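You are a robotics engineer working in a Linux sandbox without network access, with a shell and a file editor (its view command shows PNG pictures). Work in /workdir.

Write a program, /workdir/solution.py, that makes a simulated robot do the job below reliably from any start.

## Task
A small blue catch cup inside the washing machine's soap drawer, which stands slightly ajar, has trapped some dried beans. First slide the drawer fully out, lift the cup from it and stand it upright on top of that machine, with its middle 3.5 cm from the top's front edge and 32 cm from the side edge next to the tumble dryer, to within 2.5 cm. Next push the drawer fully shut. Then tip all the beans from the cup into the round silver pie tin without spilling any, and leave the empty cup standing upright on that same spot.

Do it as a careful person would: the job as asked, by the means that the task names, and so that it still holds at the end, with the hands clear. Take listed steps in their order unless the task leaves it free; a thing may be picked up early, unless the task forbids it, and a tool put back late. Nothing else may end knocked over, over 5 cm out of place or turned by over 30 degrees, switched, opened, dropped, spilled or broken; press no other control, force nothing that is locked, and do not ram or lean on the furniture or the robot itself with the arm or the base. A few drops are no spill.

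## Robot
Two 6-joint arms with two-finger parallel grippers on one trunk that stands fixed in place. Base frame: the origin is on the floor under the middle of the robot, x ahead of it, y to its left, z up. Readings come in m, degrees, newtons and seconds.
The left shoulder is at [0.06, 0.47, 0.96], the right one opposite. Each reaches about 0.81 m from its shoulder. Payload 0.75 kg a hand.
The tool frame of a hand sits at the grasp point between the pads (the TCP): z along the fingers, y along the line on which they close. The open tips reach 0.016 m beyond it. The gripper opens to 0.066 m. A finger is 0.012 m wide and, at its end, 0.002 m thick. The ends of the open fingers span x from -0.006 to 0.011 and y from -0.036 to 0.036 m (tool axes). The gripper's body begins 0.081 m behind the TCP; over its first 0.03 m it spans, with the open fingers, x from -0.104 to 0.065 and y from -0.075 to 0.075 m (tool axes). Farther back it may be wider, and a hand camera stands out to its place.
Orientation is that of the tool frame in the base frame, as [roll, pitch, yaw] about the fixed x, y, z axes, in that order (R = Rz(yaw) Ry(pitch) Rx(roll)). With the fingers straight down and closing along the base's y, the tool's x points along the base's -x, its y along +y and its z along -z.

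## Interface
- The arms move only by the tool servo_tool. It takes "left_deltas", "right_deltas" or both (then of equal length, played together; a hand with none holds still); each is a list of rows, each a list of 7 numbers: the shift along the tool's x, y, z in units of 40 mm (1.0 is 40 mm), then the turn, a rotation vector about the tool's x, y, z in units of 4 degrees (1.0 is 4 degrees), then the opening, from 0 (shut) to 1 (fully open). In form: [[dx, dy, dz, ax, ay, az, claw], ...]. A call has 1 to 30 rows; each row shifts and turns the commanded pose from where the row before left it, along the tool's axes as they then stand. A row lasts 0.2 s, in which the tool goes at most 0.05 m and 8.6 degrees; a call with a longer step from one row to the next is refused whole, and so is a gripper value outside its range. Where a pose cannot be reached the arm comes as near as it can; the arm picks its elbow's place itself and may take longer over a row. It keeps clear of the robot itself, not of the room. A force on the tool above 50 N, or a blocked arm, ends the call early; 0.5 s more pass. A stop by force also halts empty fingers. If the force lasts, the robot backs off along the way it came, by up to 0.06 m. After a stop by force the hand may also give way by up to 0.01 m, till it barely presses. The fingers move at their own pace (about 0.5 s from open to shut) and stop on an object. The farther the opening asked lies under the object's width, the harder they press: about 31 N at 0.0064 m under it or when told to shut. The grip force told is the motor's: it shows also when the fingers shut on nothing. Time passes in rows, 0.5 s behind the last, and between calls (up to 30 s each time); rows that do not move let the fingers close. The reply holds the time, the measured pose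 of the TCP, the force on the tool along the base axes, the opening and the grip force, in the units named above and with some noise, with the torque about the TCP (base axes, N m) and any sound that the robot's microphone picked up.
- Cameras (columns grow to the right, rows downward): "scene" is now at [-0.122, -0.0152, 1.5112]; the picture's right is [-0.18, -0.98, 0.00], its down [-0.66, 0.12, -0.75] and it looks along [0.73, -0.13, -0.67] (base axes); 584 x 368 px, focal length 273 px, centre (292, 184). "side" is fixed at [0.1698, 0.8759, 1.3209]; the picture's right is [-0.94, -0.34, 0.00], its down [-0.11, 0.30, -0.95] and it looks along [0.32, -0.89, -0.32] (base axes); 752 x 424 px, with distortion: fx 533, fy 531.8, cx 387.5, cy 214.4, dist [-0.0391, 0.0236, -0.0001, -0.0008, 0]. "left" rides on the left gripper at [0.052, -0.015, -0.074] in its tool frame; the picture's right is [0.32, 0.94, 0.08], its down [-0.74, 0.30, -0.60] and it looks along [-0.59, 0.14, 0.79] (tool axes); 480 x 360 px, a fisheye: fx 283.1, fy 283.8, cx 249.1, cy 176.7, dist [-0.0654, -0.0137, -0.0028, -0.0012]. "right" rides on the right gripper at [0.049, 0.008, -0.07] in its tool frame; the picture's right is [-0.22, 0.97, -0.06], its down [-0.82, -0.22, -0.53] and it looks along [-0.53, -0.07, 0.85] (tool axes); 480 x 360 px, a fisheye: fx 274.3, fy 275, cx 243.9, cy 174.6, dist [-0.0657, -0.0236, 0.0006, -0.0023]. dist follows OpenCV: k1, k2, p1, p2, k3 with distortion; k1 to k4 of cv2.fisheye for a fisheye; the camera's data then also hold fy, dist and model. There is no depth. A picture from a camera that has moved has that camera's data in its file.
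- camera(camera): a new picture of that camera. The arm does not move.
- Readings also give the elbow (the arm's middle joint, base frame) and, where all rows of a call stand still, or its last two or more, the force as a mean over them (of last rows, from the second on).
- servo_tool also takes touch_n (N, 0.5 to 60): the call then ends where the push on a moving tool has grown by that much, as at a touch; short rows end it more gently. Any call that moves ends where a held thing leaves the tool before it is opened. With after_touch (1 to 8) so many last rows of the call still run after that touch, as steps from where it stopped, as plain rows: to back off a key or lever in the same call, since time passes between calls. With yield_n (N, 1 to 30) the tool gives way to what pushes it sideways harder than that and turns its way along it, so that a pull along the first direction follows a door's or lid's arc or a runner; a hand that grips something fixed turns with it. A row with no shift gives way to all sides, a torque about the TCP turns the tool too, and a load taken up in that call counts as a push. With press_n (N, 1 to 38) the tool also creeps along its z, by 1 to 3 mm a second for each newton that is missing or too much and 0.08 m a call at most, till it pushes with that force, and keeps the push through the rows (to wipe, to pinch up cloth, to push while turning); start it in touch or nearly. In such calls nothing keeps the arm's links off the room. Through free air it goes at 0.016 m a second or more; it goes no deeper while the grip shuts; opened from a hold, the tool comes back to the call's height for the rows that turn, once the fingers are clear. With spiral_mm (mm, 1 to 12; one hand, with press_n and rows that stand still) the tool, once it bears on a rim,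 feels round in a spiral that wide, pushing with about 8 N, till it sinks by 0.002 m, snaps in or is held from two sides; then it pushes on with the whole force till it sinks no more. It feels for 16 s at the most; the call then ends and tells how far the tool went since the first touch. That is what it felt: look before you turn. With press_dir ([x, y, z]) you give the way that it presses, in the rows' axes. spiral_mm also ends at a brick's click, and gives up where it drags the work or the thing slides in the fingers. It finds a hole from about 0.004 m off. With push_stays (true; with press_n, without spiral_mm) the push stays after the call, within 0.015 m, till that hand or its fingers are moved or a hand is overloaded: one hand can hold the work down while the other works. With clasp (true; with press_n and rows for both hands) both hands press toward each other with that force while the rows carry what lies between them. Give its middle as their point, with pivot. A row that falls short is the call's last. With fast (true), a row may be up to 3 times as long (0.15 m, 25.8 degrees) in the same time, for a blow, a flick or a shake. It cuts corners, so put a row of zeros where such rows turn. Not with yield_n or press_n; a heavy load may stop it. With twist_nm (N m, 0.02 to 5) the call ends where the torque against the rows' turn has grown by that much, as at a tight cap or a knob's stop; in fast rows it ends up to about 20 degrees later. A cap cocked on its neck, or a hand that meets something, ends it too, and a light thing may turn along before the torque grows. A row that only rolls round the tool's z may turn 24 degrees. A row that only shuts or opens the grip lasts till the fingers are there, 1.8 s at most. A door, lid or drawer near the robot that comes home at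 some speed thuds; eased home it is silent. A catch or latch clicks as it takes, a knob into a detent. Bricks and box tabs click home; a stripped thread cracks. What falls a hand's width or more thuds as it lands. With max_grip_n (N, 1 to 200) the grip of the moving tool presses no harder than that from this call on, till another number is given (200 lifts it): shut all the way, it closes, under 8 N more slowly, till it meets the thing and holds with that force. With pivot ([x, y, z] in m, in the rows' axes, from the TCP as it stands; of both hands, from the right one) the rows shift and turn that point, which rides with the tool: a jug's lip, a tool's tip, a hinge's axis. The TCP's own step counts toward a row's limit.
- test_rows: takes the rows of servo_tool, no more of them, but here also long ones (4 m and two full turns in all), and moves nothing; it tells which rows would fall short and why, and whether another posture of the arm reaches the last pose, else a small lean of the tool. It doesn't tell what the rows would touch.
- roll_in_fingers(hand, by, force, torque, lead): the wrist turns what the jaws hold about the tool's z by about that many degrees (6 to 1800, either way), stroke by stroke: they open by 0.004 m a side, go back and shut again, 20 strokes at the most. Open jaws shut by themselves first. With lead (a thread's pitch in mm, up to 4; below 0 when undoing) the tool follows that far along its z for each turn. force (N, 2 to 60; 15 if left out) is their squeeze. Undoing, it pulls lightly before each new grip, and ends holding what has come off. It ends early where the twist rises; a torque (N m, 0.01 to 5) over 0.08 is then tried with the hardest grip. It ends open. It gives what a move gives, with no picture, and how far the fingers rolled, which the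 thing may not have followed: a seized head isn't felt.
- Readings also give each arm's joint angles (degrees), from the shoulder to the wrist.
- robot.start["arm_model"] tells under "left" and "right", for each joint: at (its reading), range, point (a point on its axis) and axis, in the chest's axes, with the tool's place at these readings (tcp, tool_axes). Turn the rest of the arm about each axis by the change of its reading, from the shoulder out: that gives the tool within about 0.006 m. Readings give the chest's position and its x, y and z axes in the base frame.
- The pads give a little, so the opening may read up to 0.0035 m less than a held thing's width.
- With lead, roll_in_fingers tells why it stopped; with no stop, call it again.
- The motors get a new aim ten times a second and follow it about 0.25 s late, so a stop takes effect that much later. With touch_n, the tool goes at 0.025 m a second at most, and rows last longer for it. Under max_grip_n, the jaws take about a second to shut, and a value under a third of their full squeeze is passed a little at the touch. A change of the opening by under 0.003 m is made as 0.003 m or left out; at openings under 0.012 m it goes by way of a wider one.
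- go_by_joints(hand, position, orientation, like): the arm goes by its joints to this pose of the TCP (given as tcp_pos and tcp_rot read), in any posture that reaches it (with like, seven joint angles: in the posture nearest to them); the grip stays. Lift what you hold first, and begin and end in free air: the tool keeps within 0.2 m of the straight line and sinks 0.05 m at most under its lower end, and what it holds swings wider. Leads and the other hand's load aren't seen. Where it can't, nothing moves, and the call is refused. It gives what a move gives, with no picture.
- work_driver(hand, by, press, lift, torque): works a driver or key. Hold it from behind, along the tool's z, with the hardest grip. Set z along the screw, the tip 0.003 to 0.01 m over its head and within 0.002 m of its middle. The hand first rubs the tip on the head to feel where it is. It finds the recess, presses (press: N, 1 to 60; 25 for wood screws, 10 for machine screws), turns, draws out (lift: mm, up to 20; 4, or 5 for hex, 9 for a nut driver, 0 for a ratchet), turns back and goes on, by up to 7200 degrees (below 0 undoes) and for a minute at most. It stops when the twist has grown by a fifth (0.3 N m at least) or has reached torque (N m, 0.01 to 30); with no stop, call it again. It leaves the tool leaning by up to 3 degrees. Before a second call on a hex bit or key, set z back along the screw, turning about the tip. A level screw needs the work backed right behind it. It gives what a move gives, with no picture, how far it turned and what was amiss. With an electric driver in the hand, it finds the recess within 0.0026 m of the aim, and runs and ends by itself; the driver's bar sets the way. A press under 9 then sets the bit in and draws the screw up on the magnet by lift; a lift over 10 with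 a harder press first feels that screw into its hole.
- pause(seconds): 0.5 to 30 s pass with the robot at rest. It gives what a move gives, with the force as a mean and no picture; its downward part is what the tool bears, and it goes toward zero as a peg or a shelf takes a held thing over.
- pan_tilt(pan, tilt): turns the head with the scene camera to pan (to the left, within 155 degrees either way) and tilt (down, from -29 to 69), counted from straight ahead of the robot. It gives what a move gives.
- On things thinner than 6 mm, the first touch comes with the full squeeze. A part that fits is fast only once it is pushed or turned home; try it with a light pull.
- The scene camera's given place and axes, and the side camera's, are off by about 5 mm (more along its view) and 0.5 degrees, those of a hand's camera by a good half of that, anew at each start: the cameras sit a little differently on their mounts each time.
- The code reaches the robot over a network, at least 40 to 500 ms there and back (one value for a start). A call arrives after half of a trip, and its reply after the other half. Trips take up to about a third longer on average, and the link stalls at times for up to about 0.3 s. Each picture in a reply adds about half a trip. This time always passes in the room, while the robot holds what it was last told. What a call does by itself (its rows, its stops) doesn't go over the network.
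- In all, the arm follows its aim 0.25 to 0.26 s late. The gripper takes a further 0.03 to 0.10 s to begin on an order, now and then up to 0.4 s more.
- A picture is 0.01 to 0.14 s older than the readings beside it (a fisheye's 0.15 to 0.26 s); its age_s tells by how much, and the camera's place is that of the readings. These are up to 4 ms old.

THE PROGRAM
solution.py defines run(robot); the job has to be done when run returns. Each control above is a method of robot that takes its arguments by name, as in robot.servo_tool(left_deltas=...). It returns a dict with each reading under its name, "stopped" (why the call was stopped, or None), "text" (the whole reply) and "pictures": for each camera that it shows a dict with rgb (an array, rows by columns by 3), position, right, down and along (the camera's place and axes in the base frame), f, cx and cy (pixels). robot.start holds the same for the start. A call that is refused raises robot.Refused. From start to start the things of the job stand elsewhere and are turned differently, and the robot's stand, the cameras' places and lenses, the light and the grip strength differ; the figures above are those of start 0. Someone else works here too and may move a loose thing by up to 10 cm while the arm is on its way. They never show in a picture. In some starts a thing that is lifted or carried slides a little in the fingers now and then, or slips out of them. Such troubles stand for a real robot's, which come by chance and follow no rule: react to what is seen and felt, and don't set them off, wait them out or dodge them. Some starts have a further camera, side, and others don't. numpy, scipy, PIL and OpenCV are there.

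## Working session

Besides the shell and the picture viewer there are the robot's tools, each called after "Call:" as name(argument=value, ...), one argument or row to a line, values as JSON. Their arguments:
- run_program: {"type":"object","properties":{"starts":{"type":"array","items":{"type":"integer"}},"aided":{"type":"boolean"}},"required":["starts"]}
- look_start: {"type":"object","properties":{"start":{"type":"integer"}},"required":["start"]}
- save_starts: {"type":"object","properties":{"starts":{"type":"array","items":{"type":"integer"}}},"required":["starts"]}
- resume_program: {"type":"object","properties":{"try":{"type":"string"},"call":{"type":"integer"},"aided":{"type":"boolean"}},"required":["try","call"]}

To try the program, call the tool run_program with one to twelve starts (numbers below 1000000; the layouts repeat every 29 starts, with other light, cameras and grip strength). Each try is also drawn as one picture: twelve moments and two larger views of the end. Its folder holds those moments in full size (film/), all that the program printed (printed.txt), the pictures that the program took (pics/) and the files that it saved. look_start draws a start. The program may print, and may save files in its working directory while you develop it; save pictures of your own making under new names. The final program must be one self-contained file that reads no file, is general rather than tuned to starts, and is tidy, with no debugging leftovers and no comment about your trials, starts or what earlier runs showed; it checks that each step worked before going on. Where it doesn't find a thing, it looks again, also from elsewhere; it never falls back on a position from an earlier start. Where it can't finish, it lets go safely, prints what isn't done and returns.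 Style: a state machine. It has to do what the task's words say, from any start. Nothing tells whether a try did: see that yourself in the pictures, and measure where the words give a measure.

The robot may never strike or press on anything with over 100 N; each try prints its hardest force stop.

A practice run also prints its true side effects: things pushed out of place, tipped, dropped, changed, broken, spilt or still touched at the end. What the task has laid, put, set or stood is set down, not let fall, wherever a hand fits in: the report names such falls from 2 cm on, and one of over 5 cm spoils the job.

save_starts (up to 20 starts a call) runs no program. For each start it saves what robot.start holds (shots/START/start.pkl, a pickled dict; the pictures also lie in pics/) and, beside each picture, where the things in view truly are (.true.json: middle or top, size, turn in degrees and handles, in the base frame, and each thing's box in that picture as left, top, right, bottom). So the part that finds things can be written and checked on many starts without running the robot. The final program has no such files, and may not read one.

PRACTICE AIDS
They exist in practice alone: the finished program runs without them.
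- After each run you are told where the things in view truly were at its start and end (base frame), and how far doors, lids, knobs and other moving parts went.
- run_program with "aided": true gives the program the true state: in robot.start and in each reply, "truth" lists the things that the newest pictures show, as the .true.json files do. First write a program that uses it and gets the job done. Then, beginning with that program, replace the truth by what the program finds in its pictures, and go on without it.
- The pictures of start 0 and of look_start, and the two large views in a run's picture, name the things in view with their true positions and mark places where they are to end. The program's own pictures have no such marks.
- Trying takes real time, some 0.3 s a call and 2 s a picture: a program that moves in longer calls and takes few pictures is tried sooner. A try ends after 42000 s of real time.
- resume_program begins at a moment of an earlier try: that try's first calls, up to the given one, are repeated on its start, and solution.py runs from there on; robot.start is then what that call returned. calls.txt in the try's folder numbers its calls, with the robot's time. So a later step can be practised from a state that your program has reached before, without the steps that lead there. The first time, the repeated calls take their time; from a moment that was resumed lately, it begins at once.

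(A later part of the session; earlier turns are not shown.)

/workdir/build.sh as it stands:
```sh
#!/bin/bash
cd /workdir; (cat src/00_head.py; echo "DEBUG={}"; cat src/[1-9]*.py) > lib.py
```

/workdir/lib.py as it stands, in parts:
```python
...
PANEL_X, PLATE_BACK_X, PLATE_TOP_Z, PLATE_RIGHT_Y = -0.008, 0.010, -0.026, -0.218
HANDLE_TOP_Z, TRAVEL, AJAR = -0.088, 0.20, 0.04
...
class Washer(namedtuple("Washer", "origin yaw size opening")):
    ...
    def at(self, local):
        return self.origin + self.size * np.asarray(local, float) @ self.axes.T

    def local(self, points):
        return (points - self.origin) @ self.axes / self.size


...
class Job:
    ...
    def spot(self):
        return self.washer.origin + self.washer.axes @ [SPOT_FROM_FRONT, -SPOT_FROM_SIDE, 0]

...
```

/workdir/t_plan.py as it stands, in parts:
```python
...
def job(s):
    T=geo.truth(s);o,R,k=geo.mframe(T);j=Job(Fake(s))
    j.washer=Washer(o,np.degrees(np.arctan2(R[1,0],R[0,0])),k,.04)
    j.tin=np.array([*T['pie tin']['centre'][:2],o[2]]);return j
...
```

```bash
cd /workdir && cat src/70_job.py
```

```text
# ---------------------------------------------------------------- ways to take hold

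SPOT_FROM_FRONT, SPOT_FROM_SIDE = 0.035, 0.32
# Where one hand stands the cup on the robot's deck for the other, if neither reaches both ends of its way.
RELAY = np.array([0.115, 0.0, DECK_TOP])
PINCH_WIDTH, GRIP_FORCE, POUR_LEAN = 0.05, 12, 65


class Pinch(namedtuple("Pinch", "side y lean tilt")):
    """A hold on the top edge of the drawer's front plate."""

    def pose(self, washer):
        """The open hand astride the plate, one fingertip in the gap behind it."""
        axes = along_drawer(washer, self.side, self.lean, self.tilt)
        rearward = axes[:, 1] * np.sign(axes[:, 1] @ washer.axes[:, 0])
        edge = washer.at([PLATE_BACK_X - washer.opening, self.y, PLATE_TOP_Z])
        return Pose(edge + rearward * (0.009 - PINCH_WIDTH / 2), axes)

    def pull(self, washer):
        """The way out with the drawer, on which the hand rights itself as far as its reach allows."""
        way = []
        for opening in np.minimum([washer.opening + 0.06, TRAVEL], TRAVEL - 0.005):
            point = washer.at([-opening, self.y, PLATE_TOP_Z - 0.01])
            poses = [Pose(point, along_drawer(washer, self.side, self.lean, tilt)) for tilt in range(6, self.tilt + 1, 2)]
            way.append(next((pose for pose in poses if reaches(self.side, [pose], 0.585)), poses[-1]))
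        return way


class Grip(namedtuple("Grip", "side lean drawer_axes")):
    """A hold on the cup's wall. Outside the drawer the hand just leans toward its shoulder."""

    def upright(self, foot):
        return facing(self.side, foot + GRIP_HEIGHT * UP, self.lean)

    def pose(self, foot):
        return self.upright(foot) if self.drawer_axes is None else Pose(foot + GRIP_HEIGHT * UP, self.drawer_axes)


def approach(pose):
    return [backed(pose, distance) for distance in (0.09, 0.045, 0.02, 0)]


class Push(namedtuple("Push", "side y slant first_lean lean")):
    """A push of the shut fingers on the drawer's front plate."""

    def pose(self, washer, opening, lean):
        """The hand just touching a drawer that is so far out."""
        tip = washer.at([0, self.y, PLATE_TOP_Z - 0.032])
        pose = backed(Pose(tip, grip_axes(washer.yaw + 180 + self.slant, lean)), TIP)
        points = washer.local(hand_points(pose, 0))
        foremost = points[points[:, 2] < PLATE_TOP_Z, 0].max()
        return shifted(pose, washer.axes[:, 0] * washer.size * (PANEL_X - opening - foremost))

    def way(self, washer):
        first = self.pose(washer, washer.opening + 0.03, self.first_lean)
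        return [shifted(first, 0.07 * UP), first, self.pose(washer, washer.opening / 2 + 0.025, self.lean),
                self.pose(washer, 0.025, self.lean)]


def pouring(side, tin):
    """The poses of a hand that rolls the cup over low above the tin, as near its middle as it reaches, or None."""
    toward = unit((SHOULDER[side] - tin) * [1, 1, 0])
    way = 1 if side == "left" else -1
    for short in np.arange(0.005, 0.061, 0.005):
        over = tin + toward * short - way * np.cross(UP, toward) * 0.025
        poses = []
        for roll, height, more_lean in ((0, 0.095, 0), (45, 0.088, 0), (90, 0.088, 0), (130, 0.083, 0),
                                        (160, 0.083, 0), (172, 0.105, 10)):
            pose = facing(side, over + height * UP + 0.001 * more_lean * toward, POUR_LEAN + more_lean)
            poses.append(Pose(pose.position, pose.axes @ turn([0, 0, way * roll])))
        if reaches(side, poses, 0.598):
            return poses
    return None


def looking_down(side, point, eye):
    """A hand whose camera, at eye in the tool's axes, looks down from this point."""
    axes = turn([0, 0, 20 if side == "left" else -20]) @ facing(side, point, 26).axes @ turn([0, 0, 180])
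    return Pose(point - axes @ eye, axes)


# ---------------------------------------------------------------- the job

HEAD_TURNS = ((-8, 50), (-18, 44), (6, 46), (-32, 52), (20, 54))
STEPS = ("slide the drawer out", "stand the cup on its spot", "push the drawer shut",
         "tip the beans into the tin", "leave the empty cup on its spot")


class Job:
    """A state machine: each state does one thing, checks it and names the state to come."""

    def __init__(self, robot):
        self.robot = robot
        self.arms = {side: Arm(robot, side) for side in SHOULDER}
        self.washer = self.tin = self.cup = None
        self.grip = None
        # Where the hand that took the cup last found it, less where the head saw it.
        self.hand_offset = np.zeros(3)
        self.steps_done = 0

    def run(self):
        state, setbacks = self.survey, 0
        for _ in range(40):
            try:
                state = state()
            except (Setback, self.robot.Refused) as trouble:
                print(f"{state.__name__}: {trouble}")
                setbacks += 1
                self.let_go()
            if state is None or setbacks > 10:
                break
        left_over = STEPS[self.steps_done:]
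        print("Not done: " + "; ".join(left_over) if left_over else "The job is done.")

    # ------------------------------------------------------------ states

    def survey(self):
        for arm in self.arms.values():
            self.park(arm)
        self.robot.pan_tilt(pan=HEAD_TURNS[0][0], tilt=HEAD_TURNS[0][1])
        self.washer = self.look_for("the washing machine", find_washer)
        return self.open_drawer

    def open_drawer(self):
        self.look_for_tin()
        self.look_at_drawer()
        pinch = self.choose_pinch()
        arm, seen = self.arms[pinch.side], self.washer
        arm.set_claw(PINCH_WIDTH)
        self.come_to(arm, backed(pinch.pose(seen), 0.09))
        for distance in (0.04, 0.035):
            seen = refine_washer(self.hand_view(arm), arm.pose.position, seen) or seen
            arm.advance(backed(pinch.pose(seen), distance).position, run_up=distance < 0.04)
        arm.advance(pinch.pose(seen).position)
        arm.set_claw(0, GRIP_FORCE)
        if arm.width < 0.012:
            raise Setback("the fingers missed the drawer's front")
        arm.follow(pinch.pull(seen), 0.01, 3.0, touching=True)
        for force in (14, 24, 36):
            arm.press(-seen.axes[:, 0], force)
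            at_stop = arm.width > 0.012 and abs(seen.local(arm.pose.position)[0] + TRAVEL) < 0.018
            if at_stop or arm.width < 0.012:
                break
        arm.follow([arm.pose], touching=True)
        arm.set_claw(PINCH_WIDTH)
        self.withdraw(arm)
        if self.look_at_drawer() < TRAVEL - (0.015 if at_stop else 0.005):
            raise Setback("the drawer is not fully out")
        self.steps_done = 1
        return self.place_cup

    def place_cup(self):
        self.look_for_cup()
        if np.linalg.norm(self.cup - self.spot) < 0.013:
            if self.steps_done in (1, 4):
                self.steps_done += 1
            return {2: self.shut_drawer, 3: self.pour, 5: None}[self.steps_done]
        self.look_for_tin()
        grip, foot = self.choose_carry()
        self.take_cup(grip)
        self.stand_cup(foot)
        return self.place_cup

    def shut_drawer(self):
        self.look_at_drawer()
        washer = self.washer
        push = self.choose_push()
        arm, way = self.arms[push.side], push.way(washer)
        arm.set_claw(0, GRIP_FORCE)
        self.come_to(arm, way[0])
        arm.follow(way[1:2], 0.015)
        arm.heard = ""
        arm.follow(way[2:], 0.01, 3.0, touching=True)
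        for force in (14, 24, 36):
            arm.press(washer.axes[:, 0], force)
            if "click" in arm.heard:
                break
        arm.follow([shifted(arm.pose, 0.015 * UP - 0.04 * washer.axes[:, 0])], touching=True)
        self.withdraw(arm)
        if self.look_at_drawer() > (0.015 if "click" in arm.heard else 0.004):
            raise Setback("the drawer is not fully shut")
        self.steps_done = 3
        return self.pour

    def pour(self):
        self.look_for_cup()
        self.look_for_tin()
        grip = self.choose_pour(self.cup)
        if grip is None:
            if self.choose_pour(self.spot) is None or np.linalg.norm(self.cup - self.spot) < 0.013:
                raise Setback("no hand reaches both the cup and the tin")
            return self.place_cup
        self.take_cup(grip)
        self.lift_cup(self.washer.origin[2] + self.hand_offset[2] + 0.058)
        for _ in range(3):
            tin, poses = self.tin, pouring(grip.side, self.tin + self.hand_offset)
            if poses is None:
                raise Setback("the tin is out of this hand's reach")
            self.carry(poses[:1])
            self.look_for_tin()
            if np.linalg.norm(self.tin - tin) < 0.022:
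                self.carry(poses[1:3], 4.0)
                self.carry(poses[3:], 2.5)
                self.carry(poses[-2::-1], 7.0)
                self.stand_cup(self.spot)
                return self.check_empty
        raise Setback("the tin's place is in doubt")

    def check_empty(self):
        self.look_for_cup()
        poses = {side: looking_down(side, self.cup + 0.19 * UP, self.eye(side)) for side in self.arms}
        arm = self.arms[min(poses, key=lambda side: stretch(side, poses[side]))]
        self.come_to(arm, poses[arm.side])
        view = self.hand_view(arm)
        foot = self.cup_from_hand(view, self.cup, 0.04)
        self.withdraw(arm)
        if holds_beans(view, foot, self.washer.size):
            print("check_empty: beans are left in the cup")
            return self.pour
        self.steps_done = 4
        return self.place_cup

    # ------------------------------------------------------------ looking

    def head_view(self):
        view = View(self.robot.camera(camera="scene")["pictures"]["scene"])
        for arm in self.arms.values():
            hide_arm(view, arm)
        return view

    def hand_view(self, arm):
        view = View(self.robot.camera(camera=arm.side)["pictures"][arm.side])
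        hide_fingers(view, arm.pose, arm.width)
        return view

    def eye(self, side):
        """The place of a hand's camera in the tool's axes."""
        pose = Arm(self.robot, side).pose
        return (self.robot.start["pictures"][side]["position"] - pose.position) @ pose.axes

    def look_for(self, name, find):
        """Look with the head, first as it stands and then turned in other ways."""
        found = find(self.head_view())
        for pan, tilt in HEAD_TURNS[1:] + HEAD_TURNS[:1]:
            if found is None:
                self.robot.pan_tilt(pan=pan, tilt=tilt)
                found = find(self.head_view())
        if found is None:
            raise Setback(f"{name} is not in sight")
        return found

    def look_for_tin(self):
        self.tin = self.look_for("the tin", lambda view: find_tin(view, self.washer))

    def look_at_drawer(self):
        opening = self.look_for("the drawer", lambda view: drawer_opening(view, self.washer))
        self.washer = self.washer._replace(opening=opening)
        return opening

    def look_for_cup(self):
        washer, step = self.washer, 0.005
        drawer = washer.at(grid(np.arange(0.035 - washer.opening, 0.01, step),
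                                np.arange(WALL_YS[-1] + 0.02, WALL_YS[0] - 0.02, step), [DRAWER_FLOOR_Z]))
        top = washer.at(grid(np.arange(0, DEPTH, step), np.arange(-WIDTH, 0, step), [0]))
        deck = grid(np.arange(0, DECK_FRONT, step), np.arange(-0.15, 0.15, step), [DECK_TOP])
        places = np.concatenate([drawer, top, deck])
        likely = drawer if self.cup is None else places[np.linalg.norm(places - self.cup, axis=1) < 0.13]
        on_the_way = places[washer.local(places)[:, 0] < 0.2]

        def find(view):
            found = find_cup(view, likely, washer.size, 0.001)
            return find_cup(view, on_the_way, washer.size, 0.001) if found is None else found

        self.cup = self.look_for("the cup", find)

    def cup_from_hand(self, view, expected, within):
        steps = np.arange(-0.036, 0.037, 0.003)
        foot = find_cup(view, expected + grid(steps, steps, [-0.012, -0.006, 0, 0.006, 0.012]), self.washer.size, 0.01)
        if foot is None or np.linalg.norm(foot - expected) > within:
            raise Setback("the cup is not where it was")
        return foot

    # ------------------------------------------------------------ choosing

    @property
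    def spot(self):
        return self.washer.origin + self.washer.axes @ [SPOT_FROM_FRONT, -SPOT_FROM_SIDE, 0]

    def room(self, poses, width):
        return clearance(poses, width, self.washer, self.tin)

    def choose_pinch(self):
        """The hold on the drawer with the most room; among equals the most upright, by the left hand."""
        options = {}
        for pinch in map(Pinch._make, product(self.arms, (-0.068, -0.06, -0.076), (0, 15, 30), (22, 30, 38, 8))):
            way = approach(pinch.pose(self.washer))
            if runs_smoothly(pinch.side, way + pinch.pull(self.washer)):
                awkward = 3 * (pinch.side == "right") + 0.1 * pinch.lean + 0.05 * abs(pinch.tilt - 22)
                options[pinch] = min(1000 * self.room(way, PINCH_WIDTH), 8) - awkward
        if not options:
            raise Setback("the drawer is out of reach")
        return max(options, key=options.get)

    def choose_push(self):
        """The push with the most room, and among equals the straightest."""
        options = {}
        for push in map(Push._make, product(self.arms, (-0.11, -0.17), (0, 25, -25, 50, -50), (35, 22, 10), (35, 45, 55))):
            way = push.way(self.washer)
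            shut, beyond = (push.pose(self.washer, opening, push.lean) for opening in (0.005, -0.015))
            if runs_smoothly(push.side, way + [beyond]):
                room = min(self.room(way[:2], 0), clearance([shut], 0, self.washer._replace(opening=-0.02), self.tin))
                options[push] = min(1000 * room, 12) - 0.05 * abs(push.slant) - 0.02 * abs(push.lean - push.first_lean)
        if not options:
            raise Setback("the drawer is out of reach")
        return max(options, key=options.get)

    def choose_carry(self):
        """A hold on the cup, and where that hand is to take it: to its spot, or else to the relay."""
        in_drawer = self.cup[2] < min(self.washer.origin[2], DECK_TOP) - 0.04
        postures = list(product((0, 5, 10, 14), (0, 6, 12, 18, -8, -16)) if in_drawer else product((15, 30, 45, 60), [0]))
        options = []
        for side, (lean, tilt), (foot, detour) in product(self.arms, postures, ((self.spot, 0), (RELAY, 3))):
            grip = Grip(side, lean, along_drawer(self.washer, side, lean, tilt) if in_drawer else None)
            way = approach(grip.pose(self.cup))
            if reaches(side, way + [grip.upright(foot), grip.upright(foot + 0.055 * UP)]):
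                awkward = detour + (0.1 if in_drawer else 0.01) * lean + 0.15 * abs(tilt)
                options.append((min(1000 * self.room(way, FULL_WIDTH), 8) - awkward, grip, foot))
        if not options:
            raise Setback("the cup is out of reach")
        return max(options, key=lambda option: option[0])[1:]

    def choose_pour(self, foot):
        """The hold on a cup standing here with which it gets nearest to the tin's middle, or None."""
        options = {}
        for side in self.arms:
            grip, poses = Grip(side, POUR_LEAN, None), pouring(side, self.tin)
            way = approach(grip.pose(foot))
            if poses and reaches(side, way + [grip.pose(self.spot)], 0.599) and self.room(way, FULL_WIDTH) > 0:
                options[grip] = np.linalg.norm((poses[0].position - self.tin)[:2]) + 0.012 * (side == "left")
        return min(options, key=options.get, default=None)

    # ------------------------------------------------------------ handling

    def park(self, arm):
        arm.swing(Pose(SHOULDER[arm.side] + [0.22, 0, 0.2], grip_axes(180, 0)))

    def safely_above(self, arm, pose):
        high = shifted(pose, max(self.washer.origin[2] + 0.17 - pose.position[2], 0.03) * UP)
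        while not reaches(arm.side, [high], 0.585):
            high = shifted(high, 0.01 * unit(SHOULDER[arm.side] - backed(high, HAND).position))
        return high

    def come_to(self, arm, pose):
        arm.swing(self.safely_above(arm, pose))
        arm.follow([pose], 0.02)

    def withdraw(self, arm):
        """Back the hand out the way its fingers point, and park it."""
        clear = shifted(backed(arm.pose, 0.06), 0.012 * UP)
        arm.follow([clear], 0.008, touching=True)
        arm.follow([self.safely_above(arm, backed(clear, 0.03))], touching=True)
        self.park(arm)

    def take_cup(self, grip):
        """Line the fingers up with the cup by the hand's camera, and close them on it."""
        arm = self.arms[grip.side]
        arm.set_claw(FULL_WIDTH)
        self.come_to(arm, backed(grip.pose(self.cup), 0.1))
        foot = self.cup_from_hand(self.hand_view(arm), self.cup, 0.035)
        near = 0.042 + 0.012 * np.sin(np.radians(grip.lean))
        for attempt in range(6):
            arm.advance(backed(grip.pose(foot), near).position, run_up=attempt > 0)
            foot = self.cup_from_hand(self.hand_view(arm), foot, 0.02)
            off = (grip.pose(foot).position - arm.pose.position) @ arm.pose.axes
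            if abs(off[0]) < 0.007 and abs(off[1]) < 0.0012 + 0.0003 * attempt:
                break
        arm.advance(grip.pose(foot).position)
        arm.set_claw(0, GRIP_FORCE)
        self.grip, self.hand_offset = grip, foot - self.cup
        self.check_hold()

    def check_hold(self):
        if abs(self.arms[self.grip.side].width + 0.003 - 2 * CUP_RADIUS * self.washer.size) > 0.008:
            self.grip = None
            raise Setback("the cup is not between the fingers")

    def carry(self, poses, step_angle=4.0, step=0.02):
        self.arms[self.grip.side].follow(poses, step, step_angle)
        self.check_hold()

    def lift_cup(self, level):
        """Raise the cup's foot to this level, out of the drawer the way the hand went in."""
        pose = self.arms[self.grip.side].pose
        rise = level + GRIP_HEIGHT - pose.position[2]
        if rise > 0:
            inward = self.washer.axes[:, 0]
            slope = 0 if self.grip.drawer_axes is None else self.grip.drawer_axes[:, 2] @ inward
            self.carry([shifted(pose, rise * (UP - slope * inward))], step=0.012)

    def stand_cup(self, foot):
        """Carry the cup over to a place, let it down till it stands, and leave it."""
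        arm, top = self.arms[self.grip.side], self.washer.origin[2]
        over_top = max(foot[2], self.cup[2]) > top - 0.02 and max(foot[0], self.cup[0]) > DECK_FRONT + 0.1
        level = top + 0.055 if over_top else max(top + PLATE_TOP_Z, DECK_TOP) + 0.03
        self.lift_cup(level)
        down = self.grip.upright(foot + self.hand_offset)
        self.carry([shifted(down, (level - foot[2]) * UP), shifted(down, 0.025 * UP)])
        self.carry([shifted(down, 0.006 * UP)], step=0.004)
        arm.press(-UP, 4)
        arm.set_claw(FULL_WIDTH)
        self.grip, self.cup = None, foot
        self.withdraw(arm)

    def let_go(self):
        """After a setback: put the cup down if it is held, and get the hands clear."""
        for _ in range(3):
            with suppress(Setback, self.robot.Refused):
                if self.grip:
                    self.check_hold()
                    self.stand_cup(self.spot if reaches(self.grip.side, [self.grip.upright(self.spot)], 0.6) else RELAY)
        for arm in self.arms.values():
            with suppress(Setback, self.robot.Refused):
                if self.grip and self.grip.side == arm.side:
                    arm.press(-UP, 4)
                if self.washer and np.linalg.norm((arm.pose.position - SHOULDER[arm.side])[:2]) > 0.26:
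                    arm.set_claw(min(arm.width + 0.015, FULL_WIDTH))
                    self.withdraw(arm)
        self.grip = None
```

```bash
cd /workdir && cat events.py trace.py t_plan.py t_dr2.py logs.py t_cup.py t_tin.py; ls runs runs/*013*; du -sh runs
```

```text
from logs import *
import sys,geo
f=lambda v:','.join('%d'%round(x*1000) for x in v)
for run in sys.argv[1:]:
  L=pickle.load(open(f'runs/{run}/log.pkl','rb'));N=pickle.load(open(f'runs/{run}/notes.pkl','rb'));P={};out=[];last=None;held=None
  for i,(n,kw,r) in enumerate(L,1):
    if 'left_tcp_pos' in r:last=r
    for m in N:
        if m[0]==i and m[1].startswith(('choose','let_go')):out.append(f"{i}:{m[1].replace('choose_','').upper()}")
    if r.get('heard','click')!='click' or r.get('stopped') or 'out of reach' in r['text']:out.append(f"{i}:[{r.get('heard','')} {str(r['stopped'] or '')[:70]} {'SHORT'*('out of reach' in r['text'])}]")
    for t in r.get('truth') or []:
        if 'moves' in t or 'centre' not in t:continue
        c=np.array(t['centre']);nm=t['name']
        if nm=='humidity cup':
            h=[(s,arm_of(s,last)) for s in SHOULDER];h=[a.pose.axes.T@(c-a.pose.position) for s,a in h if np.linalg.norm(c-a.pose.position)<.05 and .04<a.width<.062]
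            was=held;held=h[0] if h else None
            if h and was is not None and np.linalg.norm(held-was)>.009:out.append(f'{i}:slide({f(held-was)})')
            dr=[x for x in r['truth'] if 'soap' in x['name']]
            if h or was is not None or (dr and abs(dr[0]['now']-P.get('dr',0))>.002):
                P[nm]=c;P['dr']=dr[0]['now'] if dr else P.get('dr');continue
        if nm in P and np.linalg.norm(c-P[nm])>.004:out.append(f"{i}:{nm.split()[-1]}({f(c-P[nm])})")
        P[nm]=c
  print(run,' '.join(out))
from logs import *
import sys,os
np.set_printoptions(precision=0,suppress=True,linewidth=200)
run=sys.argv[1];L=pickle.load(open(f'runs/{run}/log.pkl','rb'));N=pickle.load(open(f'runs/{run}/notes.pkl','rb'))
if len(sys.argv)==2:
    print(run,' '.join(f"{n[0]}:{n[1].replace('look_','').replace('choose_','?')}" for n in N if n[1] not in('cup_from_hand','look_for_tin','look_for_cup'))[:500]);sys.exit()
f=lambda v:' '.join('%d'%round(x) for x in v)
for i,(n,kw,r) in enumerate(L,1):
    if not int(sys.argv[2])<=i<=int(sys.argv[3]):continue
    s=kw.get('hand') or ('left' if 'left_deltas' in kw else 'right' if 'right_deltas' in kw else None)
    T={t['name']:t for t in r.get('truth') or []};c=T.get('humidity cup')
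    if s:print(i,s[0],n[0]+str(len(kw.get(s+'_deltas',[])))+('P' if 'press_n' in kw else ''),'t%.0f'%r['t'],'p',f(np.array(r[s+'_tcp_pos'])*1000),'q',f(np.delete(r[s+'_joint angles'],2)*READING_SIGN[s]),'F',f(r[s+'_wrist_force']),'w%.0f'%(r[s+'_width']*1000),*(['cup',f(np.array(c['centre'])*1000),c['tilt']] if c else []),r['stopped'] or '',r.get('heard',''))
    for m in N:
        if m[0]==i and m[1] not in('take_cup','stand_cup'):print('   ',i,m[1],' '.join(m[2].split())[:60] if 'choose' in m[1] or 'drawer' in m[1] else f(m[4]*1000) if 'tin' in m[1] else f(m[3]*1000) if m[3] is not None else '')
from lib import *
import geo,sys,time
np.set_printoptions(precision=3,suppress=True,linewidth=200)
class Fake:
    def __init__(s,n):s.start=geo.start(n)
def job(s):
    T=geo.truth(s);o,R,k=geo.mframe(T);j=Job(Fake(s))
    j.washer=Washer(o,np.degrees(np.arctan2(R[1,0],R[0,0])),k,.04)
    j.tin=np.array([*T['pie tin']['centre'][:2],o[2]]);return j
if __name__=='__main__':
  for s in (map(int,sys.argv[1:]) if sys.argv[1:] else range(29)):
    j=job(s);t=time.time();p=j.choose_pinch();r=j.room(approach(p.pose(j.washer)),.05)
    j.washer=j.washer._replace(opening=.2);j.cup=j.washer.at([-.105,-.0705,-.109])
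    g,f=j.choose_carry();r2=j.room(approach(g.pose(j.cup)),.066);tilt=np.degrees(np.arcsin(g.drawer_axes[:,2]@j.washer.axes[:,0]))
    u=j.choose_push();q=j.choose_pour(j.spot)
    ld=inverse('right',looking_down('right',j.spot+.19*UP,j.eye('right')))
    print(s,p.side[0],p[1:],'%.0f'%(r*1000),'|',g.side[0],g.lean,'%.0f %.0f'%(tilt,r2*1000),'R' if f is RELAY else 'S','|',u.side[0],u[1:],'|',q and (q.side[0],round(1000*np.linalg.norm((pouring(q.side,j.tin)[0].position-j.tin)[:2])),round(1000*j.room(approach(q.pose(j.spot)),.066)),round(1000*j.room(through(q.side,pouring(q.side,j.tin)),.054))),ld[3:].round(),'%.1f'%(time.time()-t))
from t_drawer import *
print(' | '.join('%.0f:%.0f %.2f/%.2f'%(op*1000,(lambda r:np.nan if r is None else r)(drawer_opening(v,w))*1000,DEBUG['score'],DEBUG['second']) for v,w,op in cases(sys.argv[1:])))
import pickle,numpy as np
from lib import *
class A_:pass
def arm_of(side,r):
    a=A_();a.side=side;a.pose=Pose(np.array(r[side+'_tcp_pos']),Rotation.from_euler('xyz',r[side+'_tcp_rot'],degrees=True).as_matrix());a.width=r[side+'_width'];a.elbow=np.array(r[side+'_elbow']);return a
def views(run,cams=('scene','left','right')):
    L=pickle.load(open(f'runs/{run}/log.pkl','rb'));last=None;T={}
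    for i,(n,kw,r) in enumerate(L):
        if 'left_tcp_pos' in r:last=r
        for t in r.get('truth') or []:T[t['name']]=t
        if n=='camera' and kw['camera'] in cams and last:
            c=kw['camera'];v=View(r['pictures'][c]);v.raw=r['pictures'][c]['rgb'];v.cam=c;v.i=i+1;v.T=dict(T);v.run=run
            v.arms={s:arm_of(s,last) for s in SHOULDER}
            if c=='scene':
                for a in v.arms.values():hide_arm(v,a)
            else:
                v.arm=v.arms[c];hide_fingers(v,v.arm.pose,v.arm.width)
            yield v
def foot(v,name):
    t=v.T.get(name);return None if t is None else np.array([*t['centre'][:2],t['foot_top_z'][0]])
def tile(ims,out,cols,size):
    ims=[cv2.resize(np.ascontiguousarray(i[...,::-1]),size,interpolation=cv2.INTER_AREA if i.shape[1]>size[0] else cv2.INTER_CUBIC) for i in ims]
    while len(ims)%cols:ims.append(0*ims[0])
    cv2.imwrite(out,np.vstack([np.hstack(ims[i:i+cols]) for i in range(0,len(ims),cols)]))
def label(im,t):
    im=np.ascontiguousarray(im).copy();cv2.putText(im,t,(4,int(im.shape[1]/20)+4),0,im.shape[1]/600,(255,255,0),1+(im.shape[1]>400));return im
from logs import *
import sys,time
np.set_printoptions(precision=1,suppress=True,linewidth=200)
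def draw(v,k=1):
    im=cv2.resize(v.raw,None,fx=k,fy=k,interpolation=cv2.INTER_CUBIC)
    for part in DEBUG.get('outline',[]):
        for p in v.project(part[2]):cv2.circle(im,tuple(((p+.5)*k-.5).round().astype(int).tolist()),2,(255,255,0),-1)
    return im
if __name__=='__main__':
  ims=[]
  for run in sys.argv[1:]:
    for v in list(views(run,('left','right')))[2:]:
        c=foot(v,'humidity cup');k=v.T['pie tin']['size'][0]/.23
        if v.T['humidity cup']['tilt']>25:continue
        DEBUG.clear();a=np.arange(-.04,.041,.004)
        r=find_cup(v,c+grid(a,a,[-.008,0,.008]),k,.01)
        print(v.i,v.cam[0],'H' if v.arm.width<.062 else '-','%.2f'%DEBUG['score'],r and ((r[0]-c)*1000,r[1]).__repr__().replace('array',''),r and v.arm.pose.axes.T@(r[0]+GRIP_HEIGHT*UP-v.arm.pose.position)*1000,DEBUG['fit'].support if 'fit' in DEBUG else '',v.T['humidity cup']['tilt'])
        ims.append(label(draw(v),str(v.i)))
  tile(ims[:24],'v/a.png',6,(280,210))
from logs import *
from t_cup import draw
import sys,geo,time
ims=[]
for run in sys.argv[1:]:
    w=None;out=[]
    for v in views(run,('scene',)):
        if w is None:w=find_washer(v);o,R,k=geo.mframe(v.T)
        DEBUG.clear();t=find_tin(v,w);tt=R.T@(foot(v,'pie tin')-o)/k
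        out.append(f"{v.i}:{DEBUG['score']:.2f}/{DEBUG['second']:.2f}"+('' if t is None else '(%.0f,%.0f)'%tuple((w.local(t)-tt)[:2]*1000)))
        c=(v.project(foot(v,'pie tin'))*3).astype(int);ims.append(label(draw(v,3)[max(c[1]-120,0):c[1]+90,max(c[0]-140,0):c[0]+140],str(v.i)))
    print(run,' '.join(out))
tile(ims[:32],'v/a.png',8,(200,150))
runs:
003_start0
004_start4
005_start27
006_start0
007_start0
008_start0
009_start27
009_start4
009_start8
010_start1
011_start1
011_start10
012_start16
012_start27
012_start4
012_start8
013_start2
013_start27
013_start4

runs/013_start2:
calls.txt
film
film.png
log.pkl
notes.pkl
pics
printed.txt
solution.py

runs/013_start27:
calls.txt
film
film.png
log.pkl
notes.pkl
pics
printed.txt
solution.py

runs/013_start4:
calls.txt
film
film.png
log.pkl
notes.pkl
pics
printed.txt
solution.py
471M	runs
```

```bash
cd /workdir && ./build.sh && python events.py 013_start2 013_start27 013_start4 && for r in 013_start2 013_start27 013_start4; do python trace.py $r; cat runs/$r/printed.txt | head -15; done; cat t_drawer.py | head -30; python t_plan.py
```

```text
013_start2 6:PINCH 27:CARRY 46:CARRY 68:CARRY 93:PUSH 108:POUR
013_start27 6:PINCH 27:CARRY 34:cup(7,-7,7) 36:cup(-6,8,-7) 38:LET_GO 40:CARRY 60:CARRY 82:PUSH 95:[ stopped in row 5 (right hand): the force on the tool passed its limit  ] 95:cup(4,-5,0) 99:LET_GO 100:PUSH 107:[click stopped in row 4 (left hand): the force on the tool passed its limit a ] 114:POUR
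013_start4 6:PINCH 27:CARRY 49:CARRY 68:PUSH 72:[  SHORT] 76:LET_GO 77:PUSH 81:[  SHORT] 85:LET_GO 86:PUSH 90:[  SHORT] 94:LET_GO 95:PUSH 99:[  SHORT] 103:LET_GO 104:PUSH 108:[  SHORT] 112:LET_GO 113:PUSH 117:[  SHORT] 121:LET_GO 122:PUSH 126:[  SHORT] 130:LET_GO 131:PUSH 135:[  SHORT] 139:LET_GO 140:PUSH 144:[  SHORT] 148:LET_GO 149:PUSH 153:[  SHORT] 157:LET_GO 158:PUSH 162:[  SHORT] 166:LET_GO
013_start2 6:at_drawer 6:?pinch 25:at_drawer 27:?carry 35:take_cup 44:stand_cup 46:?carry 57:take_cup 66:stand_cup 68:?carry 82:take_cup 91:stand_cup 93:at_drawer 93:?push 106:at_drawer 108:?pour 120:take_cup 163:stand_cup
The job is done.
013_start27 6:at_drawer 6:?pinch 25:at_drawer 27:?carry 38:let_go 40:?carry 48:take_cup 58:stand_cup 60:?carry 71:take_cup 80:stand_cup 82:at_drawer 82:?push 99:let_go 100:at_drawer 100:?push 112:at_drawer 114:?pour 126:take_cup 167:stand_cup
place_cup: the left hand was held up on its way
shut_drawer: the right hand was held up on its way
The job is done.
013_start4 6:at_drawer 6:?pinch 25:at_drawer 27:?carry 38:take_cup 47:stand_cup 49:?carry 57:take_cup 66:stand_cup 68:at_drawer 68:?push 76:let_go 77:at_drawer 77:?push 85:let_go 86:at_drawer 86:?push 94:let_go 95:at_drawer 95:?push 103:let_go 104:at_drawer 104:?push 112:let_go 113:at_drawer 113:?push 121:let_go 122:at_drawer 122:?push 130:let_go 131:at_drawer 131:?push 139:let_go 140:at_drawer 140:?push 148:let_go 149:at_drawer 149:?push 157:let_go 158:at_drawer 158:?push 166:let_go
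shut_drawer: the left hand was held up on its way
shut_drawer: the left hand was held up on its way
shut_drawer: the left hand was held up on its way
shut_drawer: the left hand was held up on its way
shut_drawer: the left hand was held up on its way
shut_drawer: the left hand was held up on its way
shut_drawer: the left hand was held up on its way
shut_drawer: the left hand was held up on its way
shut_drawer: the left hand was held up on its way
shut_drawer: the left hand was held up on its way
shut_drawer: the left hand was held up on its way
Not done: push the drawer shut; tip the beans into the tin; leave the empty cup on its spot
from logs import *
import sys,geo
def cases(runs):
  for run in runs:
    w=None;seen=set()
    for v in views(run,('scene',)):
        if w is None:w=find_washer(v);k=geo.mframe(v.T)[2]
        op=round(v.T['washing machine soap drawer']['now']/k,3)
        if op in seen or any(np.linalg.norm((a.pose.position-SHOULDER[s])[:2])>.26 for s,a in v.arms.items()):continue
        seen.add(op);yield v,w,op
if __name__=='__main__':
  ims=[]
  for v,w,op in cases(sys.argv[1:]):
    g=grid(np.arange(.03,-.27,-.001),np.arange(.02,-.24,-.001),[PLATE_TOP_Z]);uv=v.project(w.at(g)).reshape(301,-1,2).astype(np.float32)
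    im=cv2.remap(v.raw,uv[...,0],uv[...,1],cv2.INTER_CUBIC)
    for x in(.01-op,-.008-op):cv2.line(im,(0,int((.03-x)*1000)),(14,int((.03-x)*1000)),(255,0,0))
    ims.append(im)
  tile(ims,'v/a.png',7,(208,240))
0 l (-0.068, 0, 22) 10 | l 0 -0 10 R | l (-0.11, 0, 22, 35) | ('l', 25, 10, 7) [ -13.   57. -150.] 0.6
1 l (-0.068, 0, 22) 10 | l 0 -0 10 R | l (-0.11, 0, 22, 35) | ('l', 25, 12, 7) [ -12.   62. -151.] 0.6
2 l (-0.068, 0, 22) 10 | l 0 -0 10 R | l (-0.11, 0, 10, 35) | ('l', 25, 12, 7) [ -11.   68. -153.] 0.5
3 l (-0.068, 0, 22) 10 | l 0 -0 10 R | l (-0.17, 0, 10, 35) | ('r', 25, 26, 9) [ -15.   50. -146.] 0.6
4 l (-0.06, 0, 38) -4 | l 0 6 8 R | l (-0.11, 0, 10, 35) | ('r', 25, 14, 9) [ -17.   44. -144.] 0.6
5 l (-0.068, 15, 38) -4 | l 5 6 9 R | l (-0.17, 0, 10, 55) | ('r', 25, 26, 8) [ -14.   52. -148.] 0.6
6 l (-0.068, 0, 22) 10 | l 0 -0 10 R | l (-0.11, 0, 22, 35) | ('l', 25, 11, 9) [ -12.   62. -151.] 0.5
7 l (-0.068, 0, 22) 10 | r 5 0 9 S | l (-0.11, 0, 22, 35) | ('r', 25, 26, 8) [ -15.   49. -145.] 0.6
8 l (-0.076, 0, 38) -2 | r 0 6 12 S | r (-0.17, 0, 22, 35) | ('r', 25, 26, 8) [ -15.   49. -147.] 0.6
9 l (-0.068, 0, 22) 10 | l 0 -0 10 R | l (-0.11, 0, 10, 35) | ('l', 25, 11, 8) [ -13.   55. -149.] 0.6
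10 l (-0.068, 0, 22) 10 | r 0 0 13 S | l (-0.11, 0, 10, 35) | ('r', 25, 26, 9) [ -17.   42. -143.] 0.6
11 l (-0.06, 15, 30) 9 | l 0 -0 10 R | l (-0.11, 0, 10, 45) | ('r', 25, 20, 8) [ -15.   51. -147.] 0.6
12 l (-0.068, 0, 22) 10 | r 5 6 8 S | l (-0.11, 0, 10, 35) | ('r', 25, 23, 8) [ -16.   47. -145.] 0.6
13 l (-0.06, 0, 22) 9 | l 0 -0 10 R | l (-0.11, 0, 22, 35) | ('r', 25, 26, 8) [ -13.   58. -149.] 0.6
14 l (-0.068, 0, 22) 10 | l 0 -0 10 R | l (-0.11, 0, 10, 35) | ('l', 25, 11, 8) [ -12.   61. -151.] 0.5
15 l (-0.068, 0, 22) 10 | l 0 -0 10 R | l (-0.17, 0, 10, 35) | ('l', 25, 10, 7) [ -13.   56. -149.] 0.6
16 l (-0.06, 15, 30) 7 | l 0 -0 10 R | l (-0.11, 0, 22, 35) | ('r', 35, 18, 9) [ -14.   55. -148.] 0.5
17 l (-0.068, 0, 22) 10 | l 0 -0 10 R | l (-0.11, 0, 10, 35) | ('r', 25, 18, 9) [ -15.   49. -146.] 0.6
18 l (-0.068, 0, 22) 10 | l 0 -0 10 R | l (-0.11, 0, 22, 35) | ('r', 25, 19, 7) [ -14.   55. -148.] 0.6
19 l (-0.068, 0, 22) 9 | r 5 0 9 S | l (-0.11, 0, 22, 35) | ('r', 25, 25, 7) [ -14.   54. -148.] 0.6
20 l (-0.068, 0, 22) 10 | l 0 -0 10 R | l (-0.11, 0, 10, 35) | ('r', 32, 26, 9) [ -14.   53. -148.] 0.6
21 l (-0.06, 0, 30) 9 | r 0 0 13 S | l (-0.11, 0, 10, 45) | ('r', 25, 25, 7) [ -15.   49. -145.] 0.7
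22 l (-0.068, 0, 22) 10 | l 0 -0 10 R | l (-0.11, 0, 10, 35) | ('r', 25, 17, 8) [ -14.   53. -149.] 0.6
23 l (-0.068, 0, 22) 10 | r 0 0 13 S | r (-0.11, 0, 10, 35) | ('r', 25, 26, 8) [ -16.   46. -143.] 0.6
24 l (-0.06, 0, 22) 10 | r 5 6 8 S | l (-0.11, 0, 10, 35) | ('r', 25, 22, 8) [ -15.   48. -146.] 0.6
25 l (-0.06, 0, 38) 4 | l 0 -0 10 R | l (-0.11, 0, 22, 45) | ('r', 25, 20, 8) [ -15.   50. -146.] 0.6
26 l (-0.068, 0, 22) 10 | r 0 0 13 S | l (-0.11, 0, 10, 35) | ('r', 25, 26, 9) [ -18.   40. -141.] 0.6
27 l (-0.076, 0, 38) 4 | l 0 12 8 R | r (-0.17, 50, 35, 45) | ('r', 25, 11, 8) [ -17.   45. -142.] 0.5
28 l (-0.068, 0, 22) 10 | r 5 12 8 S | l (-0.11, 0, 22, 35) | ('r', 25, 21, 8) [ -15.   48. -145.] 0.6
```

View /workdir/runs/013_start2/film.png

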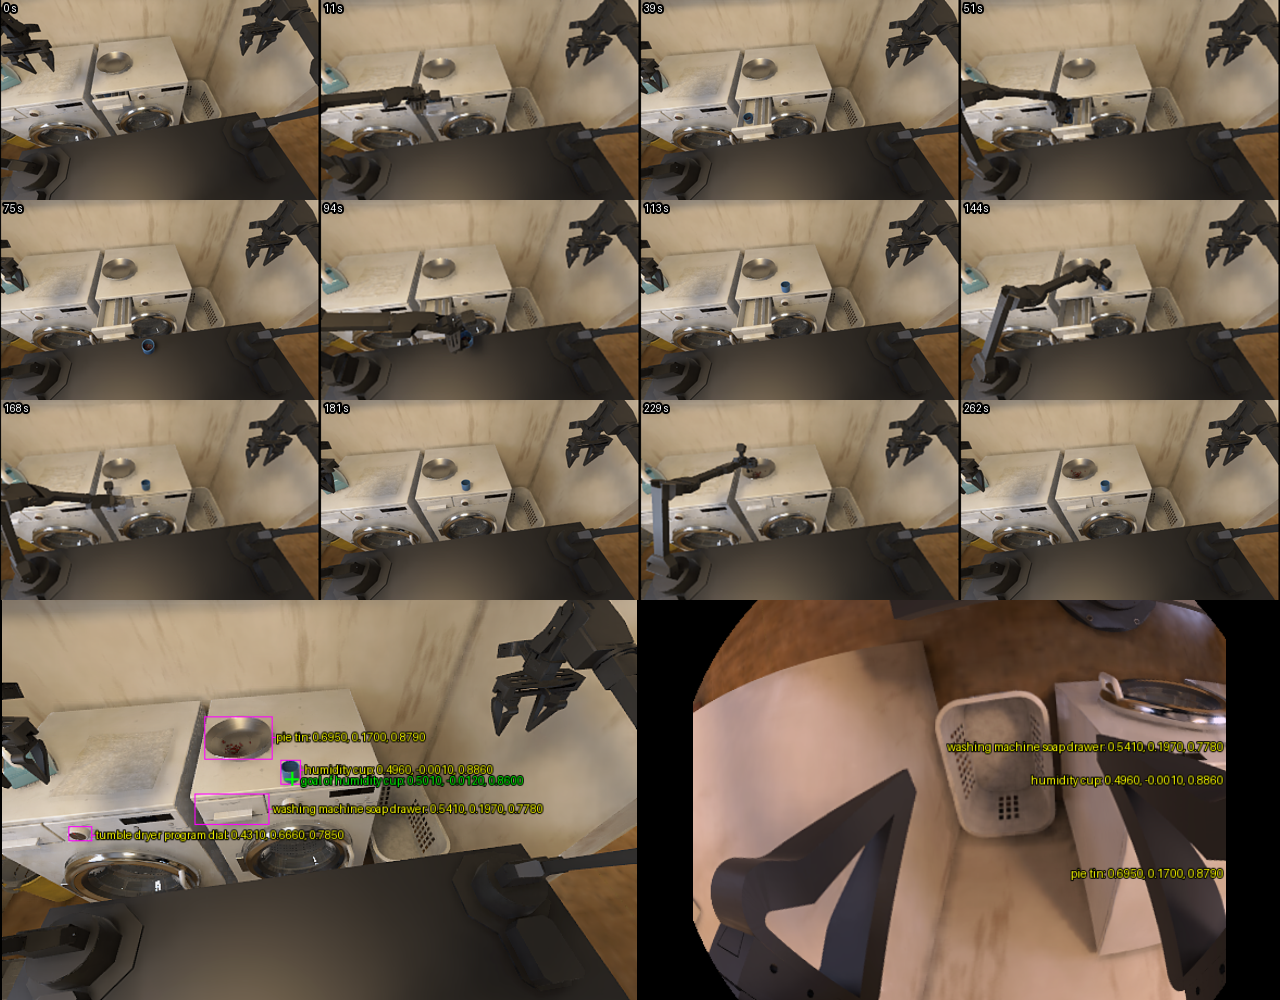

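```bash
cd /workdir && python trace.py 013_start4 68 76; python - <<'E'
import pickle
L=pickle.load(open('runs/013_start4/log.pkl','rb'))
print(L[71][2]['text'][:900])
E
python trace.py 013_start27 82 113
```

```text
    68 look_at_drawer 0.20199999999999999
    68 choose_push Push(side='left', y=-0.11, slant=0, first_lean=10, lean=35)
69 l s3 t111 p 284 470 1155 q 0 -22 94 0 110 0 F 4 -2 -1 w0 cup 460 -159 853 0  
70 l g0 t114 p 204 90 991 q -74 8 93 9 76 -68 F -4 14 -2 w0 cup 460 -159 853 0  
71 l s8 t116 p 205 85 856 q -74 19 107 12 52 -73 F 0 -2 5 w0 cup 460 -159 853 0  
72 l s6 t117 p 205 85 803 q -74 25 109 14 43 -76 F 1 -3 5 w0 cup 460 -159 853 0  
73 l s3 t119 p 206 85 802 q -74 25 109 14 43 -76 F 1 -2 6 w15 cup 460 -159 853 0  
74 l s10 t121 p 193 85 876 q -75 16 107 11 54 -74 F 1 0 -10 w15 cup 460 -159 853 0  
75 l s6 t123 p 188 88 1000 q -76 6 95 9 75 -71 F 1 -1 -9 w15 cup 460 -159 853 0  
76 l g0 t125 p 284 469 1154 q 0 -22 94 0 109 0 F 7 -2 2 w15 cup 460 -159 853 0  
    76 let_go 445 -160 826
t: 117.2
left_tcp_pos: [0.2051, 0.085, 0.803]
left_tcp_rot: [179.9, 10.2, 172.5]
left_wrist_force: [0.7, -2.9, 5.3]
left_wrist_torque: [0.36, 0.02, 0.03]
left_width: 0.0
left_finger_force: 3.2
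left_joint angles: [73.9, 24.8, 0.0, 109.0, -13.8, 43.0, 76.3]
left_elbow: [0.1099, 0.2969, 1.2069]
left hand out of reach, approached as far as the arm can: row 4 (row 4: the arm would meet the robot's body; short by 0.003 m and 0.0 degrees)
right_tcp_pos: [0.2854, -0.4693, 1.1559]
right_tcp_rot: [180.0, -0.9, -179.7]
right_wrist_force: [10.9, 1.4, 6.6]
right_wrist_torque: [0.07, -0.44, 0.01]
right_width: 0.0657
right_finger_force: 0.0
right_joint angles: [0.2, -21.8, 0.0, 93.3, 0.0, 109.4, -0.1]
right_elbow: [0.0039, -0.4699, 1.261]
left joints allow a turn about the tool's z of: [0.0, -10.0]
chest position: [0.0001, 0.0001, 0.9599]
chest axes: [[1.0, 0.0, 0.0], [0.0, 1.0, 0.0], [0.0, 0.0, 1.0]]

    82 look_at_drawer 0.197
    82 choose_push Push(side='right', y=-0.17, slant=50, first_lean=35, lean=45
83 r s3 t172 p 283 -470 1152 q 0 -22 94 0 110 0 F 4 0 -4 w0 cup 450 -237 880 0  
84 r g0 t175 p 334 52 1009 q 72 41 44 -32 83 67 F -8 -26 -6 w0 cup 450 -237 880 0  
85 r s8 t178 p 334 65 875 q 73 47 59 -36 65 80 F 2 3 5 w0 cup 450 -237 880 0  
86 r s6 t180 p 337 63 805 q 73 53 62 -39 57 86 F 1 5 5 w0 cup 450 -237 880 0  
87 r s22 t185 p 479 -79 800 q 53 42 90 -68 34 102 F 8 17 -10 w0 cup 450 -237 880 0  
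88 r s6P t187 p 496 -95 800 q 50 42 91 -69 32 101 F 8 16 -9 w0 cup 450 -237 880 0  
89 r s6P t189 p 502 -100 801 q 49 41 91 -70 30 101 F -3 14 -6 w0 cup 450 -237 880 0  
90 r s6P t192 p 502 -100 801 q 49 41 91 -70 30 101 F -7 17 -6 w0 cup 450 -237 880 0  
91 r s6P t194 p 503 -97 803 q 49 41 91 -70 28 101 F -17 20 -3 w0 cup 450 -237 880 0  
92 r s6P t196 p 503 -91 804 q 49 41 91 -70 26 100 F -29 24 0 w0 cup 450 -237 880 0  
93 r s3 t198 p 501 -87 807 q 48 40 91 -66 24 97 F -2 16 -17 w0 cup 450 -237 880 0  
94 r s10 t201 p 494 -128 853 q 44 29 101 -59 20 86 F 8 20 -14 w0 cup 449 -244 880 0  
95 r s9 t202 p 494 -129 863 q 42 28 99 -39 20 62 F 5 6 2 w0 cup 453 -249 880 0 stopped in row 5 (right hand): the force on the tool passed its limit at 50 N (the readings are from after the stop); the commanded pose is now the measured one 
96 r s3 t205 p 491 -124 864 q 43 28 99 -39 19 62 F -2 1 1 w14 cup 453 -249 880 0  
97 r s10 t208 p 457 -138 931 q 45 15 105 -33 25 56 F 12 12 -7 w15 cup 453 -249 880 0  
98 r s5 t210 p 438 -146 1033 q 46 4 99 -22 40 43 F 2 0 -10 w15 cup 453 -249 880 0  
99 r g0 t212 p 284 -470 1151 q 0 -22 94 0 109 0 F 1 1 -8 w15 cup 453 -249 880 0  
    99 let_go 438 -234 851
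    100 look_at_drawer 0.0
    100 choose_push Push(side='left', y=-0.11, slant=0, first_lean=35, lean=45)
101 l s3 t218 p 284 469 1156 q 0 -22 94 0 109 0 F 0 -1 -2 w0 cup 453 -249 880 0  
102 l g0 t221 p 506 -4 999 q -47 41 45 2 61 -3 F -18 19 -5 w0 cup 453 -249 880 0  
103 l s8 t224 p 523 -30 872 q -48 52 50 3 44 -4 F -7 9 4 w0 cup 453 -249 880 0  
104 l s6 t226 p 528 -28 806 q -47 58 52 3 36 -5 F 2 -2 5 w0 cup 453 -249 880 0  
105 l s6 t228 p 528 -28 794 q -47 56 63 7 18 -9 F 18 -20 -9 w0 cup 453 -249 880 0  
106 l s6P t230 p 547 -50 819 q -47 59 52 5 23 -7 F -22 24 6 w0 cup 453 -249 880 0  
107 l s6P t232 p 549 -52 820 q -48 60 49 5 26 -7 F 7 -9 3 w1 cup 453 -249 880 0 stopped in row 4 (left hand): the force on the tool passed its limit at 50 N (the readings are from after the stop); the commanded pose is now the measured one click
108 l s3 t233 p 524 -26 846 q -48 48 68 7 18 -9 F 18 -20 -6 w0 cup 453 -249 880 0  
109 l s10 t236 p 493 4 911 q -48 34 82 8 16 -10 F 14 -15 -4 w0 cup 453 -249 880 0  
110 l s6 t238 p 472 24 1029 q -48 21 80 5 31 -7 F 0 0 -9 w0 cup 453 -249 880 0  
111 l g0 t241 p 286 470 1155 q 0 -22 93 0 109 0 F 11 -1 8 w0 cup 453 -249 880 0  
    112 look_at_drawer 0
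    113 look_for_cup 439 -246 851
```

```bash
cd /workdir && python - <<'E'
from t_plan import *
for s in range(29):
    j=job(s);w=j.washer
    print(s,'yaw %.0f'%w.yaw,'top %.3f'%w.origin[2],'plate',w.at([PANEL_X-TRAVEL,-.11,0])[:2],'spot',j.spot[:2],'tin',w.local(j.tin)[:2])
E
```

```text
0 yaw -3 top 0.866 plate [0.265 0.112] spot [ 0.503 -0.106] tin [ 0.193 -0.113]
1 yaw -4 top 0.864 plate [0.283 0.163] spot [ 0.517 -0.061] tin [ 0.184 -0.102]
2 yaw -1 top 0.860 plate [0.256 0.204] spot [ 0.501 -0.006] tin [ 0.223 -0.139]
3 yaw 4 top 0.836 plate [0.265 0.044] spot [ 0.518 -0.15 ] tin [ 0.151 -0.101]
4 yaw -7 top 0.828 plate [0.251 0.08 ] spot [ 0.462 -0.16 ] tin [ 0.088 -0.102]
5 yaw 4 top 0.846 plate [0.26 0.06] spot [ 0.518 -0.131] tin [ 0.082 -0.114]
6 yaw 5 top 0.837 plate [0.324 0.081] spot [ 0.581 -0.109] tin [ 0.128 -0.122]
7 yaw -5 top 0.856 plate [ 0.286 -0.02 ] spot [ 0.508 -0.252] tin [ 0.193 -0.124]
8 yaw -4 top 0.844 plate [ 0.325 -0.046] spot [ 0.551 -0.275] tin [ 0.091 -0.087]
9 yaw 5 top 0.855 plate [0.261 0.075] spot [ 0.521 -0.114] tin [ 0.199 -0.13 ]
10 yaw -5 top 0.826 plate [ 0.263 -0.023] spot [ 0.481 -0.257] tin [ 0.184 -0.124]
11 yaw -2 top 0.847 plate [0.274 0.068] spot [ 0.508 -0.152] tin [ 0.097 -0.123]
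12 yaw -6 top 0.840 plate [0.283 0.015] spot [ 0.501 -0.219] tin [ 0.18  -0.139]
13 yaw 6 top 0.851 plate [0.294 0.033] spot [ 0.557 -0.152] tin [ 0.104 -0.135]
14 yaw 3 top 0.843 plate [0.301 0.095] spot [ 0.551 -0.104] tin [ 0.165 -0.123]
15 yaw 2 top 0.865 plate [0.235 0.121] spot [ 0.486 -0.081] tin [ 0.236 -0.159]
16 yaw -6 top 0.841 plate [0.335 0.094] spot [ 0.55  -0.142] tin [ 0.103 -0.096]
17 yaw -4 top 0.838 plate [0.267 0.076] spot [ 0.491 -0.151] tin [ 0.174 -0.13 ]
18 yaw -4 top 0.868 plate [0.271 0.063] spot [ 0.504 -0.16 ] tin [ 0.129 -0.132]
19 yaw 1 top 0.872 plate [0.261 0.005] spot [ 0.513 -0.196] tin [ 0.109 -0.127]
20 yaw 5 top 0.839 plate [0.302 0.03 ] spot [ 0.557 -0.162] tin [ 0.161 -0.12 ]
21 yaw -3 top 0.870 plate [ 0.251 -0.028] spot [ 0.485 -0.25 ] tin [ 0.097 -0.133]
22 yaw -1 top 0.858 plate [0.239 0.1  ] spot [ 0.48  -0.112] tin [ 0.121 -0.11 ]
23 yaw -5 top 0.847 plate [ 0.283 -0.045] spot [ 0.507 -0.275] tin [ 0.184 -0.147]
24 yaw -3 top 0.857 plate [0.256 0.027] spot [ 0.486 -0.197] tin [ 0.107 -0.13 ]
25 yaw -5 top 0.857 plate [0.271 0.043] spot [ 0.494 -0.189] tin [ 0.099 -0.093]
26 yaw -7 top 0.825 plate [ 0.263 -0.038] spot [ 0.475 -0.276] tin [ 0.191 -0.149]
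27 yaw -44 top 0.855 plate [0.419 0.079] spot [ 0.445 -0.241] tin [ 0.232 -0.16 ]
28 yaw -5 top 0.856 plate [0.273 0.035] spot [ 0.496 -0.197] tin [ 0.119 -0.1  ]
```

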